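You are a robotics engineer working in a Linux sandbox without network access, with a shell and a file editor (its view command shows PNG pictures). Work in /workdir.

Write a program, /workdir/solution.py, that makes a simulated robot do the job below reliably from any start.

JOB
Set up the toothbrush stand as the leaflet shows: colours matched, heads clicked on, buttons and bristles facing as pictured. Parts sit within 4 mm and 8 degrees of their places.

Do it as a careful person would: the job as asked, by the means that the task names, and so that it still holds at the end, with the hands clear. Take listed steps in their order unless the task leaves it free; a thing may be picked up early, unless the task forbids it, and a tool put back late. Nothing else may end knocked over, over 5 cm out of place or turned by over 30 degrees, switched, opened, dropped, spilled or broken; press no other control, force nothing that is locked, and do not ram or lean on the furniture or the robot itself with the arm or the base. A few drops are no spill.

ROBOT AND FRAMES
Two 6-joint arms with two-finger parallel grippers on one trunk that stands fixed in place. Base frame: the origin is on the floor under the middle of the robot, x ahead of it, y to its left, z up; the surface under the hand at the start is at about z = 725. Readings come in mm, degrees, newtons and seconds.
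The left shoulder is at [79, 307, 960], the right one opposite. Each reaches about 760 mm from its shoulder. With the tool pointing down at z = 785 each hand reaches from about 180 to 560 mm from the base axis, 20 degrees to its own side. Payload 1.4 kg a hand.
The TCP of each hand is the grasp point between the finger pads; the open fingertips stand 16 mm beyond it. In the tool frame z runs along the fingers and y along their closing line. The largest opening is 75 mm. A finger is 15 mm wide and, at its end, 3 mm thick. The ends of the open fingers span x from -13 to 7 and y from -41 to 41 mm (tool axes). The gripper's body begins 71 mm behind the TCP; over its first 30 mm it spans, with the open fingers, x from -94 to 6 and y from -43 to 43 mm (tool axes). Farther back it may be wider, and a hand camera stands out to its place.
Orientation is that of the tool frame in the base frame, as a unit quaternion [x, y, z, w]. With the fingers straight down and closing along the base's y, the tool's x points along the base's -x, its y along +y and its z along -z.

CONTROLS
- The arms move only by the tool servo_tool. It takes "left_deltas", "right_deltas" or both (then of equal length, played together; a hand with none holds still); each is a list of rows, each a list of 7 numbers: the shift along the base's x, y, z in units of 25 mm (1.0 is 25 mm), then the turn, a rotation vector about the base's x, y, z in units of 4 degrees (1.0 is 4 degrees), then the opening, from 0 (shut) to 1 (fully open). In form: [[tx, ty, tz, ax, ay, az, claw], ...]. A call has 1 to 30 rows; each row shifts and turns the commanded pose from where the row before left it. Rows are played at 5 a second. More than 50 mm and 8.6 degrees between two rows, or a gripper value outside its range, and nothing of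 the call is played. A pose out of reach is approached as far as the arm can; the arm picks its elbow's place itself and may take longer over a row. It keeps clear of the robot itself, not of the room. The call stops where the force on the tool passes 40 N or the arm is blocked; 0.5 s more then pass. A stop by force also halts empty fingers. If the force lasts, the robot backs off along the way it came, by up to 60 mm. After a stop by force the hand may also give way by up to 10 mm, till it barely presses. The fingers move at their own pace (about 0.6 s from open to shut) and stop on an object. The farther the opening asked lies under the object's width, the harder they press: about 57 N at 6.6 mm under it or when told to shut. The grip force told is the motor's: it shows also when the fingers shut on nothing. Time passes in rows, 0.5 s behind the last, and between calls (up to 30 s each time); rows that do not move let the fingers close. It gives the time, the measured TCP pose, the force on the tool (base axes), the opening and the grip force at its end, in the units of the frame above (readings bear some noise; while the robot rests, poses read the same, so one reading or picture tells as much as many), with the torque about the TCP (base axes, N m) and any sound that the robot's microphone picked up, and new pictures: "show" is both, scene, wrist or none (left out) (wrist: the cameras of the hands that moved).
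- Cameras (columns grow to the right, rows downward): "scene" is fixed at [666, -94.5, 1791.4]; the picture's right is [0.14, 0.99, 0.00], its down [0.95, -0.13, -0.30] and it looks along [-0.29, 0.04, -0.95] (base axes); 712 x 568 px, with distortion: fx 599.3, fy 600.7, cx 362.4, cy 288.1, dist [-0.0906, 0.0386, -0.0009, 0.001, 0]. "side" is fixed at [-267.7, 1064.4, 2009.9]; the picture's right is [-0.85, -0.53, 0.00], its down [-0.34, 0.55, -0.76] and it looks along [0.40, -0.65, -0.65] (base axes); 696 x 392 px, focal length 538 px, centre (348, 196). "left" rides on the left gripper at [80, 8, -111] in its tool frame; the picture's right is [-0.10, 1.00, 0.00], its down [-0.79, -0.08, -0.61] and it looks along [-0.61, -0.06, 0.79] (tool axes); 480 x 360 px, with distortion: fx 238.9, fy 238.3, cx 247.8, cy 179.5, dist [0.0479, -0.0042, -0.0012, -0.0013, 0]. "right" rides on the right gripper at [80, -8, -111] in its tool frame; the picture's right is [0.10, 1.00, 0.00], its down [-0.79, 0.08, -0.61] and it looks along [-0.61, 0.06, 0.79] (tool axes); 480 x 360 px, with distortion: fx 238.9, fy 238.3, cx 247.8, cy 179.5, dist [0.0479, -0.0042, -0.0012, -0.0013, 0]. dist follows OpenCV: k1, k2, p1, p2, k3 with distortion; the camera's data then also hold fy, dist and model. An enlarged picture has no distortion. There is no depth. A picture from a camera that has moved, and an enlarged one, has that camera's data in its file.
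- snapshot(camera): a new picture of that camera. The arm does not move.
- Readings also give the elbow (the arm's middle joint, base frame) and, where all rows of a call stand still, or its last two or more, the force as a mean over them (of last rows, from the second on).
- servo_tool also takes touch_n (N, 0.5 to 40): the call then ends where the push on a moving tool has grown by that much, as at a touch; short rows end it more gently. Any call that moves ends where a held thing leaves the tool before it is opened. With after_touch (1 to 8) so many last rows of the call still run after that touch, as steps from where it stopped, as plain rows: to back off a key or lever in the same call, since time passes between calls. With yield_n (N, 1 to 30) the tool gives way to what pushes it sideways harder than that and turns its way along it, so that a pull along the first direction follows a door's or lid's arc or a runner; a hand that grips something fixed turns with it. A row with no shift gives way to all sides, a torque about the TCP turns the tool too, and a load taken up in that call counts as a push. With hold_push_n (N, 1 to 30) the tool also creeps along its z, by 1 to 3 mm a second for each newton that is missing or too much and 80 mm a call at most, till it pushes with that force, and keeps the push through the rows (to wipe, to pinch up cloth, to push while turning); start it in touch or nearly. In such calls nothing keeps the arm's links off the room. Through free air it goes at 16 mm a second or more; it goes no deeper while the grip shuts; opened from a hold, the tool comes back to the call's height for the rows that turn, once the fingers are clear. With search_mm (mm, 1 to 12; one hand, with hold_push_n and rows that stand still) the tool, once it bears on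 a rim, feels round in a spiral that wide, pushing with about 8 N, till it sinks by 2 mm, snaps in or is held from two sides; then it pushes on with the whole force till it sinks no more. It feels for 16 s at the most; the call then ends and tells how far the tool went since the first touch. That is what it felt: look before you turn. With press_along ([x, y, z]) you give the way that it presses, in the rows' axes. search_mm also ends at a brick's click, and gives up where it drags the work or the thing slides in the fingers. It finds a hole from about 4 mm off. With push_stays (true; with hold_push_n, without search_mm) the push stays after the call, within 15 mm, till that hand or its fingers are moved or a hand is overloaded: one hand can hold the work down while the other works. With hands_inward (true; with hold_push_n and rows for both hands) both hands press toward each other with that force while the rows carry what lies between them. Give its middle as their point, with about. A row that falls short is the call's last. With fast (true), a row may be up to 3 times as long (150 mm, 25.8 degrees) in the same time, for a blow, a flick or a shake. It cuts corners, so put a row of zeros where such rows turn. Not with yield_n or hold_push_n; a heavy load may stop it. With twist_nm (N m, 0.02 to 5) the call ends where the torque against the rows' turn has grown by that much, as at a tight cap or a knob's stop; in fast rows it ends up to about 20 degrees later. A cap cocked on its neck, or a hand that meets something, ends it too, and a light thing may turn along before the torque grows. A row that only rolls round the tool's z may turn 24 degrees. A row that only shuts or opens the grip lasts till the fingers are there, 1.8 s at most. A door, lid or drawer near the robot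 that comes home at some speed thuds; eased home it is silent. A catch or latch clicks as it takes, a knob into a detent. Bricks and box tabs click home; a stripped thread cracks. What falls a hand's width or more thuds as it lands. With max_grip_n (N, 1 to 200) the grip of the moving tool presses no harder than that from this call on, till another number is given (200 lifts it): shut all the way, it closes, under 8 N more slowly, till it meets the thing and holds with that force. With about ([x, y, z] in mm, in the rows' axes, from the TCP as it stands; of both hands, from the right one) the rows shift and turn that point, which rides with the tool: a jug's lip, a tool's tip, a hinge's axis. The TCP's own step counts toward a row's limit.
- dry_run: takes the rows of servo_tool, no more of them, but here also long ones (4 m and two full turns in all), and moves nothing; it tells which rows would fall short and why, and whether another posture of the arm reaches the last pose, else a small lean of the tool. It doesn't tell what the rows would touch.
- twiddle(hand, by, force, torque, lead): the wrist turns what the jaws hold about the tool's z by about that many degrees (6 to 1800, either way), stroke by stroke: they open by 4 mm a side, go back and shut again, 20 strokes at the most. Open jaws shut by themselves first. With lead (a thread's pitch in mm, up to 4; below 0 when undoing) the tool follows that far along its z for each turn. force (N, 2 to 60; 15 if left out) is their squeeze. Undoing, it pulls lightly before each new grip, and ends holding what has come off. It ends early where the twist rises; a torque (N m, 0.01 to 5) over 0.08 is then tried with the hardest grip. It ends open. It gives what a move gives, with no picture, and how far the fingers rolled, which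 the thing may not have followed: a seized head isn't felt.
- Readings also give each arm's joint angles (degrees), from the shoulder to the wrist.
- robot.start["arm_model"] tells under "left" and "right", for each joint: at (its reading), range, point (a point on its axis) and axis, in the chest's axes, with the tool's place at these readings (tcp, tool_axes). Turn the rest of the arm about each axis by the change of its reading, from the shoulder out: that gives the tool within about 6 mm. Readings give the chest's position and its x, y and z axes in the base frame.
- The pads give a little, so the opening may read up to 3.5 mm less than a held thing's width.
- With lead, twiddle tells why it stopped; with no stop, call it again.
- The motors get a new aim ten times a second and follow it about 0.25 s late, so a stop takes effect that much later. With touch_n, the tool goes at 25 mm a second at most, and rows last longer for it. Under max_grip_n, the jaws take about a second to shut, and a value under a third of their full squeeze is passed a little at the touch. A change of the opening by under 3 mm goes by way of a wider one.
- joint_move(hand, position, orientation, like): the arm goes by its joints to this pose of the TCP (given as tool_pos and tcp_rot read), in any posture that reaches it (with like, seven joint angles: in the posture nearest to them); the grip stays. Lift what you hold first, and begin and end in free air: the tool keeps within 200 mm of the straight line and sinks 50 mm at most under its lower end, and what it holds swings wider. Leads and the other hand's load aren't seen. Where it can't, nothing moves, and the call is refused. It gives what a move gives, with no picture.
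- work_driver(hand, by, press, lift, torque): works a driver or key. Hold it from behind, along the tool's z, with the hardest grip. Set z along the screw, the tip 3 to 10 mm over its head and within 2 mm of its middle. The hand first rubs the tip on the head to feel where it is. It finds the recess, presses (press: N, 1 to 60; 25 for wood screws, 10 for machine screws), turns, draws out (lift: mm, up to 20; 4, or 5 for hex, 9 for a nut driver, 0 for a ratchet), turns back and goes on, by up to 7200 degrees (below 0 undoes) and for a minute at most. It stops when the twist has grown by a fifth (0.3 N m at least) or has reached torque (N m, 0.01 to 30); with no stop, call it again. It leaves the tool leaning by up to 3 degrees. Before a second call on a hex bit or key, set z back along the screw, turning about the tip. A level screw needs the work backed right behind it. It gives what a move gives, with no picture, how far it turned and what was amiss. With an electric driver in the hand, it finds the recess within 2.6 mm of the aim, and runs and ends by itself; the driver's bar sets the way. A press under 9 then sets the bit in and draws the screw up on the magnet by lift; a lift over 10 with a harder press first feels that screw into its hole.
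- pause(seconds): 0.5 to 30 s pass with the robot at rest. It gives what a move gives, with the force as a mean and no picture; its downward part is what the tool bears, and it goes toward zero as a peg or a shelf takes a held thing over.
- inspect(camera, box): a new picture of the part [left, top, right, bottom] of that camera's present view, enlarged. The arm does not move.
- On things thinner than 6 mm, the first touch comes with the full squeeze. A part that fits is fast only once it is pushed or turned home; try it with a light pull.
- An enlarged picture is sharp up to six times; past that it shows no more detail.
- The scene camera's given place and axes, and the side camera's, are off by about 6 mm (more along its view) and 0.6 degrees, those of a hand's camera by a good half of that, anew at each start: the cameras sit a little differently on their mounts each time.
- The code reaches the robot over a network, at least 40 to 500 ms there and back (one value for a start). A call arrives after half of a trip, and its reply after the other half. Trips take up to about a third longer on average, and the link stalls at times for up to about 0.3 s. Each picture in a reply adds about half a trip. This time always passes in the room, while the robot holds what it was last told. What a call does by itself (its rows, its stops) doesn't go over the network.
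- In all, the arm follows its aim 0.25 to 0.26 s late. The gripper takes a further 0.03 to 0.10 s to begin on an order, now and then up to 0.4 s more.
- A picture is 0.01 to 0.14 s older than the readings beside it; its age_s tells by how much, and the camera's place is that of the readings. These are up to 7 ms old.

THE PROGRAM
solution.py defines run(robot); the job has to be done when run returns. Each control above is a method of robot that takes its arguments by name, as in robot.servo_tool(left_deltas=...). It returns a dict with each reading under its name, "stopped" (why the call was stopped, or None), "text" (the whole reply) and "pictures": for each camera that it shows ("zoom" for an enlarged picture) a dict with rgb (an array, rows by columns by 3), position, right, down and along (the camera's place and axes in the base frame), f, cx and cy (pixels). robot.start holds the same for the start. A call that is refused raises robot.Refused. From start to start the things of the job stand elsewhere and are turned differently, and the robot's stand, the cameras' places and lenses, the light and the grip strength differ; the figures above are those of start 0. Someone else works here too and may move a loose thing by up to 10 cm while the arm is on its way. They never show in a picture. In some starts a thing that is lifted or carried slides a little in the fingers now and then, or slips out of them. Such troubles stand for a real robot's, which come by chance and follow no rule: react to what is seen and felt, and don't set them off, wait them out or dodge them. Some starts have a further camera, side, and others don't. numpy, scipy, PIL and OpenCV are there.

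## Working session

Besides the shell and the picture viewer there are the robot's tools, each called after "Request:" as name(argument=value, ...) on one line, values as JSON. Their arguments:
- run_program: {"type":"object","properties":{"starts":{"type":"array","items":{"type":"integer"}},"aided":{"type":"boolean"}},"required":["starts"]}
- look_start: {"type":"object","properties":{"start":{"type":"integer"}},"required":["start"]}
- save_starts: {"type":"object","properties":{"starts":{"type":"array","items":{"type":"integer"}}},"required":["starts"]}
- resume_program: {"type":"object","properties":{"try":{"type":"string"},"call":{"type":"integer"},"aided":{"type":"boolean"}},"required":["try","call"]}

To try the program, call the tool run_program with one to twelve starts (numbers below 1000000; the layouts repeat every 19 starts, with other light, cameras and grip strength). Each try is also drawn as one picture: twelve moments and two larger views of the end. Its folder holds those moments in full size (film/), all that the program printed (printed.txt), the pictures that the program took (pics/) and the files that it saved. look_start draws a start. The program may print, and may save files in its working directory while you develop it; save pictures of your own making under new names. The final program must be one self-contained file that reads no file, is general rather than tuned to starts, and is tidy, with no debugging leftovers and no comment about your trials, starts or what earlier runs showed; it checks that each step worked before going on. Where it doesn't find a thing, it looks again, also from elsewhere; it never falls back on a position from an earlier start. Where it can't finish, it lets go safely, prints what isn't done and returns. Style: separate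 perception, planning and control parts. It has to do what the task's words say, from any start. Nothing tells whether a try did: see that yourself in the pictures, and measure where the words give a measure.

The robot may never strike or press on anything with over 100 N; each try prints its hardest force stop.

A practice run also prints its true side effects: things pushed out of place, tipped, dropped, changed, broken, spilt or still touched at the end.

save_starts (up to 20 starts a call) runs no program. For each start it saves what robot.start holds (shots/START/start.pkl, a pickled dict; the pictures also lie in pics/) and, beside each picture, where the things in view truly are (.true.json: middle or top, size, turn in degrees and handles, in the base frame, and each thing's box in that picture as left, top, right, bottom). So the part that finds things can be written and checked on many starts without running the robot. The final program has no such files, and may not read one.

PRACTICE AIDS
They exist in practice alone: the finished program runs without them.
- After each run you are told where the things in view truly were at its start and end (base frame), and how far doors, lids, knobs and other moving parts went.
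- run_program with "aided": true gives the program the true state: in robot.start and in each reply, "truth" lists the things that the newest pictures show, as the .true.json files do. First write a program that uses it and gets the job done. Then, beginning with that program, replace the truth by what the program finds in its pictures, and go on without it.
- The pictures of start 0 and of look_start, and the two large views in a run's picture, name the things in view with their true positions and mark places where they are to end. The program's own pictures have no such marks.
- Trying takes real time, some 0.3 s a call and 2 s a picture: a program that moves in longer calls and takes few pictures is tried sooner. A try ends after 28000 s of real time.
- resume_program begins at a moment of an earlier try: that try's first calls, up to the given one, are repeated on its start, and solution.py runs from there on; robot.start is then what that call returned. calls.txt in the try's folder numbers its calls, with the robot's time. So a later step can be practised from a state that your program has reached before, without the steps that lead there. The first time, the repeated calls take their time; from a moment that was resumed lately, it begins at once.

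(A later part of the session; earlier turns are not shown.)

```bash
cd /workdir; ls; cat dev/kin.py; cat dev/ctl.py; cat solution.py; ls runs
```

```text
dev
pics
runs
shots
solution.py
start0
tmp
import numpy as np
from scipy.spatial.transform import Rotation as Ro
BASE={'left':np.array([60.,300.,960.]),'right':np.array([60.,-300.,960.])}
L1=264.; L2=np.hypot(245,60); A2=np.arctan2(60,245); L3=74.; L4=166.3; OFF=44.
def Rx(a): c,s=np.cos(a),np.sin(a); return np.array([[1,0,0],[0,c,-s],[0,s,c]])
def Ry(a): c,s=np.cos(a),np.sin(a); return np.array([[c,0,s],[0,1,0],[-s,0,c]])
def Rz(a): c,s=np.cos(a),np.sin(a); return np.array([[c,-s,0],[s,c,0],[0,0,1]])
TOOL=np.array([[0,0,1.],[0,1,0],[-1,0,0]])
# q: yaw(+z), shoulder, elbow(0=forearm level at q2=0), pitch, wrist yaw(+z), roll(+x); radians
def from_read(h,j):
    s=-1 if h=='left' else 1
    return np.radians([s*j[0],j[1],j[3]-90,j[4],-s*(j[5]-90),s*j[6]])
def fk(h,q):
    R=Rz(q[0]); p=BASE[h]+R@[20,0,0]
    R=R@Ry(q[1]); p=p+R@[0,0,264]
    R=R@Ry(q[2]); p=p+R@[245,0,60]
    R=R@Ry(q[3]); p=p+R@[L3,0,0]
    R=R@Rz(q[4])@Rx(q[5]); p=p+R@[L4,0,-OFF]
    return p,R@TOOL
def ik(h,p,R):
    c=p-OFF*R[:,0]-L4*R[:,2]-BASE[h]
    q0=np.arctan2(c[1],c[0]); Rl=Rz(-q0)@R@TOOL.T
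    a=Rl[:,0]; q4=np.arcsin(np.clip(a[1],-1,1)); phi=np.arctan2(-a[2],a[0])
    M=(Ry(phi)@Rz(q4)).T@Rl; q5=np.arctan2(M[2,1],M[1,1])
    r=np.hypot(c[0],c[1])-20-L3*np.cos(phi); z=c[2]+L3*np.sin(phi)
    d=np.hypot(r,z)
    if d>L1+L2: return None
    el=np.arccos((L1**2+d*d-L2**2)/(2*L1*d))+np.arctan2(z,r)
    q1=np.pi/2-el
    e=np.array([r-L1*np.cos(el),z-L1*np.sin(el)])
    fa=A2-np.arctan2(e[1],e[0])
    return np.array([q0,q1,fa-q1,phi-fa,q4,q5])
def tool(az,tilt,roll=0):
    "tool leaning forward by tilt toward azimuth az (deg)"
    return Rz(np.radians(az))@Ry(np.radians(90-tilt))@Rx(np.radians(roll))@TOOL
if __name__=='__main__':
    import pickle
    np.set_printoptions(precision=2,suppress=True)
    for s in range(4):
        d=pickle.load(open(f'shots/{s}/start.pkl','rb'))
        for h in BASE:
            q=from_read(h,d[h+'_joint angles']); p,R=fk(h,q)
            print(p-d[h+'_tool_pos'],np.degrees((Ro.from_matrix(R)*Ro.from_quat(d[h+'_tcp_rot']).inv()).as_rotvec()),np.degrees(ik(h,p,R)-q))
    lo=np.radians([-148,-88,-88,-88,-88,-118]);hi=np.radians([148,118,85,88,88,118])
    for z in (735,770,800,850,890,930,980):
        row=[]
        for t in (0,10,20,30,40,50,60,70,80,90):
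            ok=[r for r in range(50,800,5) if (lambda q:q is not None and (q>lo).all() and (q<hi).all() and q[2]>np.radians(-65))(ik('left',np.array([60.+r,300,z]),tool(0,t)))]
            row.append(f'{t}:{ok[0]}-{ok[-1]}' if ok else '-')
        print(z,' '.join(row))
import numpy as np, pickle, time
from scipy.spatial.transform import Rotation as Ro
from PIL import Image
from kin import *
np.set_printoptions(precision=1,suppress=True,linewidth=200)
class Ctl:
    def __init__(s,robot):
        s.r=robot; s.last=robot.start; s.log=[]
        s.p={h:np.array(s.last[h+'_tool_pos'],float) for h in BASE}
        s.R={h:Ro.from_quat(s.last[h+'_tcp_rot']).as_matrix() for h in BASE}
        s.g={h:min(1,s.last[h+'_width']/75) for h in BASE}
        s.shots=[]
    def pose(s,h): return np.array(s.last[h+'_tool_pos']),Ro.from_quat(s.last[h+'_tcp_rot']).as_matrix()
    def rows(s,h,p,R,g,mm,deg,n=None):
        p=s.p[h] if p is None else np.array(p,float); R=s.R[h] if R is None else R
        if g is not None: s.g[h]=g
        d=p-s.p[h]; w=np.degrees(Ro.from_matrix(R@s.R[h].T).as_rotvec())
        n=n or max(1,int(np.ceil(max(np.linalg.norm(d)/mm,np.linalg.norm(w)/deg))))
        s.p[h]=p; s.R[h]=R
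        return [[*map(float,d/n/25),*map(float,w/n/4),float(s.g[h])]]*n
    def go(s,h,p=None,R=None,g=None,mm=40,deg=8,tail=0,tag='',**k):
        rows=s.rows(h,p,R,g,mm,deg)+[[0]*6+[float(s.g[h])]]*tail
        for i in range(0,len(rows),30):
            r=s.r.servo_tool(**{h+'_deltas':rows[i:i+30]},**k); s.last=r
            if r['stopped']: break
        pm,Rm=s.pose(h)
        extra=[l for l in r['text'].split('\n') if l.split(':')[0] not in s.r.start and 'allow' not in l and 'mean force' not in l]
        print(f"{r['clock']:.0f}s {tag} {h} cmd",s.p[h],'err',pm-s.p[h],np.degrees(Ro.from_matrix(Rm@s.R[h].T).as_rotvec()),'F',r[h+'_force'],'w',r[h+'_width'],r[h+'_gripper_force'],r['stopped'] or '',extra or '')
        if r['stopped']: s.p[h],s.R[h]=pm,Rm
        s.log.append((h,s.p[h],s.R[h],{a:b for a,b in r.items() if a!='pictures'}))
        return r
    def keep(s,name,pic,r=None):
        s.shots.append(dict(name=name,pic=pic,read={a:b for a,b in s.last.items() if a!='pictures'},truth=(r or {}).get('truth')))
        Image.fromarray(pic['rgb']).save(name+'.png'); return pic
    def snap(s,cam,name):
        r=s.r.snapshot(camera=cam); return s.keep(name,r['pictures'][cam],r)
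    def zoom(s,cam,box,name):
        r=s.r.inspect(camera=cam,box=[int(b) for b in box]); return s.keep(name,r['pictures']['zoom'],r)
    def save(s): pickle.dump(dict(shots=s.shots,log=s.log),open('data.pkl','wb'))
    def cam(s,h):
        p,R=s.pose(h); st=s.r.start; p0=np.array(st[h+'_tool_pos']); R0=Ro.from_quat(st[h+'_tcp_rot']).as_matrix(); c=dict(st['pictures'][h])
        c['position']=p+R@R0.T@(c['position']-p0)
        for k in ('right','down','along'): c[k]=R@R0.T@c[k]
        return c
    def at(s,cam,X,rad,name):
        c=s.cam(cam) if cam in BASE else s.r.start['pictures'][cam]
        u,z=project(c,X); w=rad*c['f']/z; H,W=c['rgb'].shape[:2]
        return s.zoom(cam,[max(0,u[0]-w*W/H),max(0,u[1]-w),min(W,u[0]+w*W/H),min(H,u[1]+w)],name)
def project(c,X):
    Y=(np.asarray(X,float)-c['position'])@np.array([c['right'],c['down'],c['along']]).T
    x=Y[...,0]/Y[...,2];y=Y[...,1]/Y[...,2]
    if 'dist' in c:
        k1,k2,p1,p2,k3=c['dist'];r=x*x+y*y;f=1+k1*r+k2*r*r
        x,y=x*f+2*p1*x*y+p2*(r+2*x*x),y*f+p1*(r+2*y*y)+2*p2*x*y
    return np.stack([c['f']*x+c['cx'],c.get('fy',c['f'])*y+c['cy']],-1),Y[...,2]
import sys; sys.path.insert(0,'/workdir/dev')
from ctl import *
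def run(robot):
    c=Ctl(robot); print(time.strftime('%X'))
    try: job(c)
    finally: c.save(); print(time.strftime('%X'))
POSES=[(0,260,1020,20,0),(35,280,1020,20,0),(0,350,950,0,70),(35,400,960,10,-35),(-15,330,1000,25,20),(20,450,980,30,40),(5,400,950,0,-10),(25,500,980,40,0)]
def pose(h,a,r,z,t,d):
    s=-1 if h=='left' else 1
    return BASE[h]+Rz(np.radians(s*a))@[r,0,z-960],tool(s*(a+d),t)
def both(c,A,B,name,show):
    n=2
    for h,(p,R) in (('left',A),('right',B)):
        n=max(n,int(np.ceil(max(np.linalg.norm(p-c.p[h])/40,np.degrees(Ro.from_matrix(R@c.R[h].T).magnitude())/8))))
    Z=[[0]*6+[1.]]
    r=c.r.servo_tool(left_deltas=c.rows('left',*A,1.,0,0,n)+Z,right_deltas=c.rows('right',*B,1.,0,0,n)+Z,show=show); c.last=r
    print(name,r['stopped'],[l[:150] for l in r['text'].split('\n') if 'reach' in l],[c.pose(h)[0]-c.p[h] for h in BASE])
    for k,p in r['pictures'].items(): c.keep(f'{name}_{k}',p,r)
def job(c):
    n=len(POSES)
    both(c,pose('left',*POSES[0]),pose('right',*POSES[0]),'p0','both')
    for i in range(1,n+1):
        both(c,pose('left',*POSES[i%n]),pose('right',*POSES[(i+1)%n]),f'p{i}','both' if i==4 else 'wrist')
002_start10
003_start16
004_start0
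005_start0
006_start14
006_start15
006_start7
008_start0
008_start1
008_start13
008_start14
008_start2
008_start3
008_start4
008_start5
008_start6
008_start7
008_start8
008_start9
```

View /workdir/start0/pics/000_scene.png

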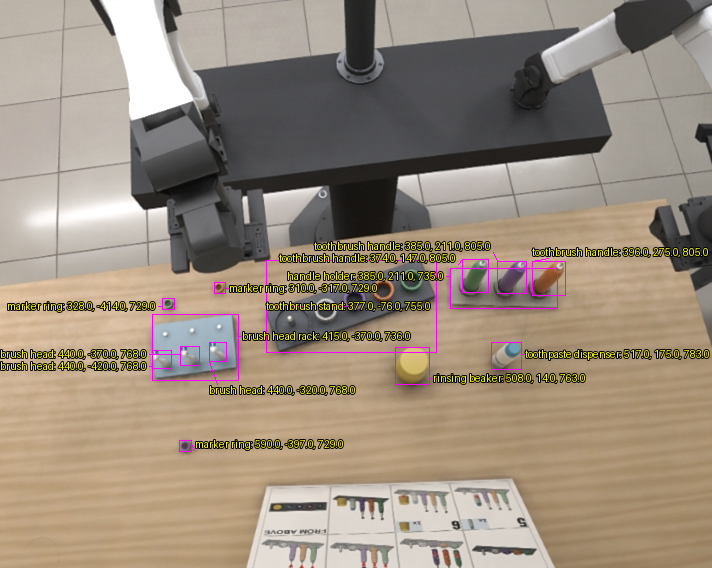

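```bash
cd /workdir; ls runs/002_start10 runs/005_start0 runs/006_start15 runs/008_start0 tmp; cat tmp/tile.py; cat tmp/plan.py; cat shots/0/pics/*scene.true.json | head -80
```

```text
runs/002_start10:
calls.txt
film
film.png
leaf0.png
leaf1.png
leaf2.png
leaf3.png
leaf4.png
leaf5.png
leaf6.png
obj0.png
obj1.png
obj2.png
pics
printed.txt
solution.py

runs/005_start0:
calls.txt
data.pkl
film
film.png
l1.png
l1a.png
l1b.png
l2.png
l2a.png
l2b.png
l3.png
l3a.png
pics
printed.txt
r1.png
r1a.png
r2.png
r2a.png
r3.png
r3a.png
r3b.png
r3c.png
r4.png
r5.png
s1.png
s2.png
solution.py

runs/006_start15:
a.png
b.png
calls.txt
data.pkl
film
film.png
pics
printed.txt
s0.png
s1.png
s2.png
s3.png
s4.png
s5.png
solution.py

runs/008_start0:
calls.txt
data.pkl
film
film.png
p0_left.png
p0_right.png
p0_scene.png
p1_left.png
p1_right.png
p2_left.png
p2_right.png
p3_left.png
p3_right.png
p4_left.png
p4_right.png
p4_scene.png
p5_left.png
p5_right.png
p6_left.png
p6_right.png
p7_left.png
p7_right.png
p8_left.png
p8_right.png
pics
printed.txt
solution.py

tmp:
a.png
b.png
c.png
kin0.py
m0.png
m1.png
m2.png
m3.png
m4.png
mont.py
p0.png
p1.png
p2.png
p3.png
plan.py
q.py
tile.py
import sys, numpy as np
from PIL import Image
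def tile(files,out,cols=2,scale=1.0):
    ims=[Image.open(f).convert('RGB') if isinstance(f,str) else Image.fromarray(f) for f in files]
    if scale!=1: ims=[i.resize((int(i.width*scale),int(i.height*scale)),Image.LANCZOS) for i in ims]
    w=max(i.width for i in ims);h=max(i.height for i in ims)
    rows=(len(ims)+cols-1)//cols
    o=Image.new('RGB',(w*cols,h*rows))
    for k,i in enumerate(ims): o.paste(i,((k%cols)*w,(k//cols)*h))
    o.save(out)
if __name__=='__main__':
    tile(sys.argv[4:],sys.argv[1],int(sys.argv[2]),float(sys.argv[3]))
import sys; sys.path.insert(0,'dev')
from ctl import *
import cv2, json
from tile import tile
ims=[]
sc=0.55
for s in range(19):
    d=pickle.load(open(f'shots/{s}/start.pkl','rb'))
    xs=np.arange(1000,100,-1/sc); ys=np.arange(640,-640,-1/sc)
    X=np.stack(np.broadcast_arrays(xs[:,None],ys[None,:],725.),-1)
    c=d['pictures']['scene']; u,z=project(c,X)
    im=cv2.remap(c['rgb'],u[...,0].astype('f4'),u[...,1].astype('f4'),cv2.INTER_LINEAR)
    P=lambda p:(int((640-p[1])*sc),int((1000-p[0])*sc))
    seen={}
    for cam in ('scene','left','right','side'):
        for th in json.load(open(f'shots/{s}/pics/000_{cam}.true.json'))['things']: seen[th['name'],tuple(th['centre'])]=th
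    for th in seen.values():
        a=np.radians(th['yaw']);ex=np.array([np.cos(a),np.sin(a)]);ey=np.array([-ex[1],ex[0]]);cc=np.array(th['centre'][:2])
        if th['size'][0]>60:
            cv2.polylines(im,[np.array([P(cc+i*ex*th['size'][0]/2+j*ey*th['size'][1]/2) for i,j in((1,1),(1,-1),(-1,-1),(-1,1))])],True,(255,0,0),1)
            cv2.line(im,P(cc),P(cc-ey*70),(255,0,0),2)
        else: cv2.circle(im,P(cc),int(th['size'][0]/2*sc)+1,(255,0,255),2)
        if th['name']=='leaflet': print(s,th['centre'],th['yaw'])
    for h in BASE:
        for r in (480,600,700): cv2.circle(im,P(BASE[h]),int(r*sc),(0,0,255) if h=='left' else (0,255,255),1)
    cv2.putText(im,str(s),(10,40),0,1.3,(255,0,0),3)
    ims.append(im)
for k in range(0,19,6): tile(ims[k:k+6],f'tmp/p{k//6}.png',2)
{"time_s": 0.0, "things": [{"name": "toothbrush stand", "centre": [377.0, -76.0, 755.0], "size": [305.0, 80.0, 60.0], "yaw": -78.0, "tilt": 0, "foot_top_z": [725.0, 785.0], "box": [266, 260, 436, 352]}, {"name": "toothbrush handle", "centre": [374.0, 147.0, 805.0], "size": [27.0, 27.0, 148.0], "yaw": -100.0, "tilt": 0, "foot_top_z": [731.0, 879.0], "box": [462, 259, 488, 292]}, {"name": "marker ring", "centre": [328.0, -414.0, 729.0], "size": [18.0, 18.0, 8.0], "yaw": -177.0, "tilt": 0, "foot_top_z": [725.0, 733.0], "box": [162, 298, 174, 309]}, {"name": "toothbrush handle", "centre": [396.0, 275.0, 805.0], "size": [27.0, 27.0, 148.0], "yaw": -100.0, "tilt": 0, "foot_top_z": [731.0, 879.0], "box": [532, 261, 565, 295]}, {"name": "marker ring", "centre": [310.0, -317.0, 729.0], "size": [18.0, 18.0, 8.0], "yaw": 138.0, "tilt": 0, "foot_top_z": [725.0, 733.0], "box": [214, 282, 225, 293]}, {"name": "toothbrush handle", "centre": [385.0, 211.0, 805.0], "size": [27.0, 27.0, 148.0], "yaw": -100.0, "tilt":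 0, "foot_top_z": [731.0, 879.0], "box": [497, 261, 526, 293]}, {"name": "marker ring", "centre": [590.0, -397.0, 729.0], "size": [18.0, 18.0, 8.0], "yaw": -113.0, "tilt": 0, "foot_top_z": [725.0, 733.0], "box": [179, 440, 191, 451]}, {"name": "toothpaste dispenser", "centre": [517.0, 175.0, 783.0], "size": [28.0, 28.0, 116.0], "yaw": -85.0, "tilt": 0, "foot_top_z": [725.0, 841.0], "box": [491, 342, 521, 369]}, {"name": "rinsing beaker", "centre": [508.0, 14.0, 763.0], "size": [56.0, 56.0, 76.0], "yaw": -155.0, "tilt": 0, "foot_top_z": [725.0, 801.0], "box": [395, 347, 429, 384]}, {"name": "brush head", "centre": [440.0, -320.0, 768.0], "size": [14.0, 20.0, 71.0], "yaw": -90.0, "tilt": 0, "foot_top_z": [733.0, 804.0], "box": [209, 342, 226, 361]}, {"name": "brush head", "centre": [440.0, -370.0, 768.0], "size": [14.0, 20.0, 71.0], "yaw": -90.0, "tilt": 0, "foot_top_z": [733.0, 804.0], "box": [180, 346, 199, 365]}, {"name": "brush head", "centre": [440.0, -420.0, 768.0], "size": [14.0, 20.0, 71.0], "yaw": -90.0, "tilt": 0, "foot_top_z": [733.0, 804.0], "box": [152, 350, 171, 368]}, {"name": "handle holder", "centre": [385.0, 211.0, 735.0], "size": [200.0, 70.0, 20.0], "yaw": -100.0, "tilt": 0, "foot_top_z": [725.0, 745.0], "box": [450, 268, 557, 308]}, {"name": "brush head rack", "centre": [415.0, -370.0, 736.0], "size": [150.0, 100.0, 22.0], "yaw": -90.0, "tilt": 0, "foot_top_z": [725.0, 747.0], "box": [152, 314, 238, 380]}]}
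```

```bash
cd /workdir; python3 tmp/tile.py tmp/a.png 3 1.0 runs/005_start0/{l1,l1a,l1b,l2,l2a,l3a,r1,r1a,r2a}.png; python3 tmp/tile.py tmp/b.png 3 1.0 runs/005_start0/{r3,r3a,r3b,r3c,r4,r5}.png runs/006_start15/{s1,a,b}.png;  python3 tmp/tile.py tmp/c.png 2 1.0 runs/002_start10/leaf{0,1,2,3}.png
```

```text
(no output)
```

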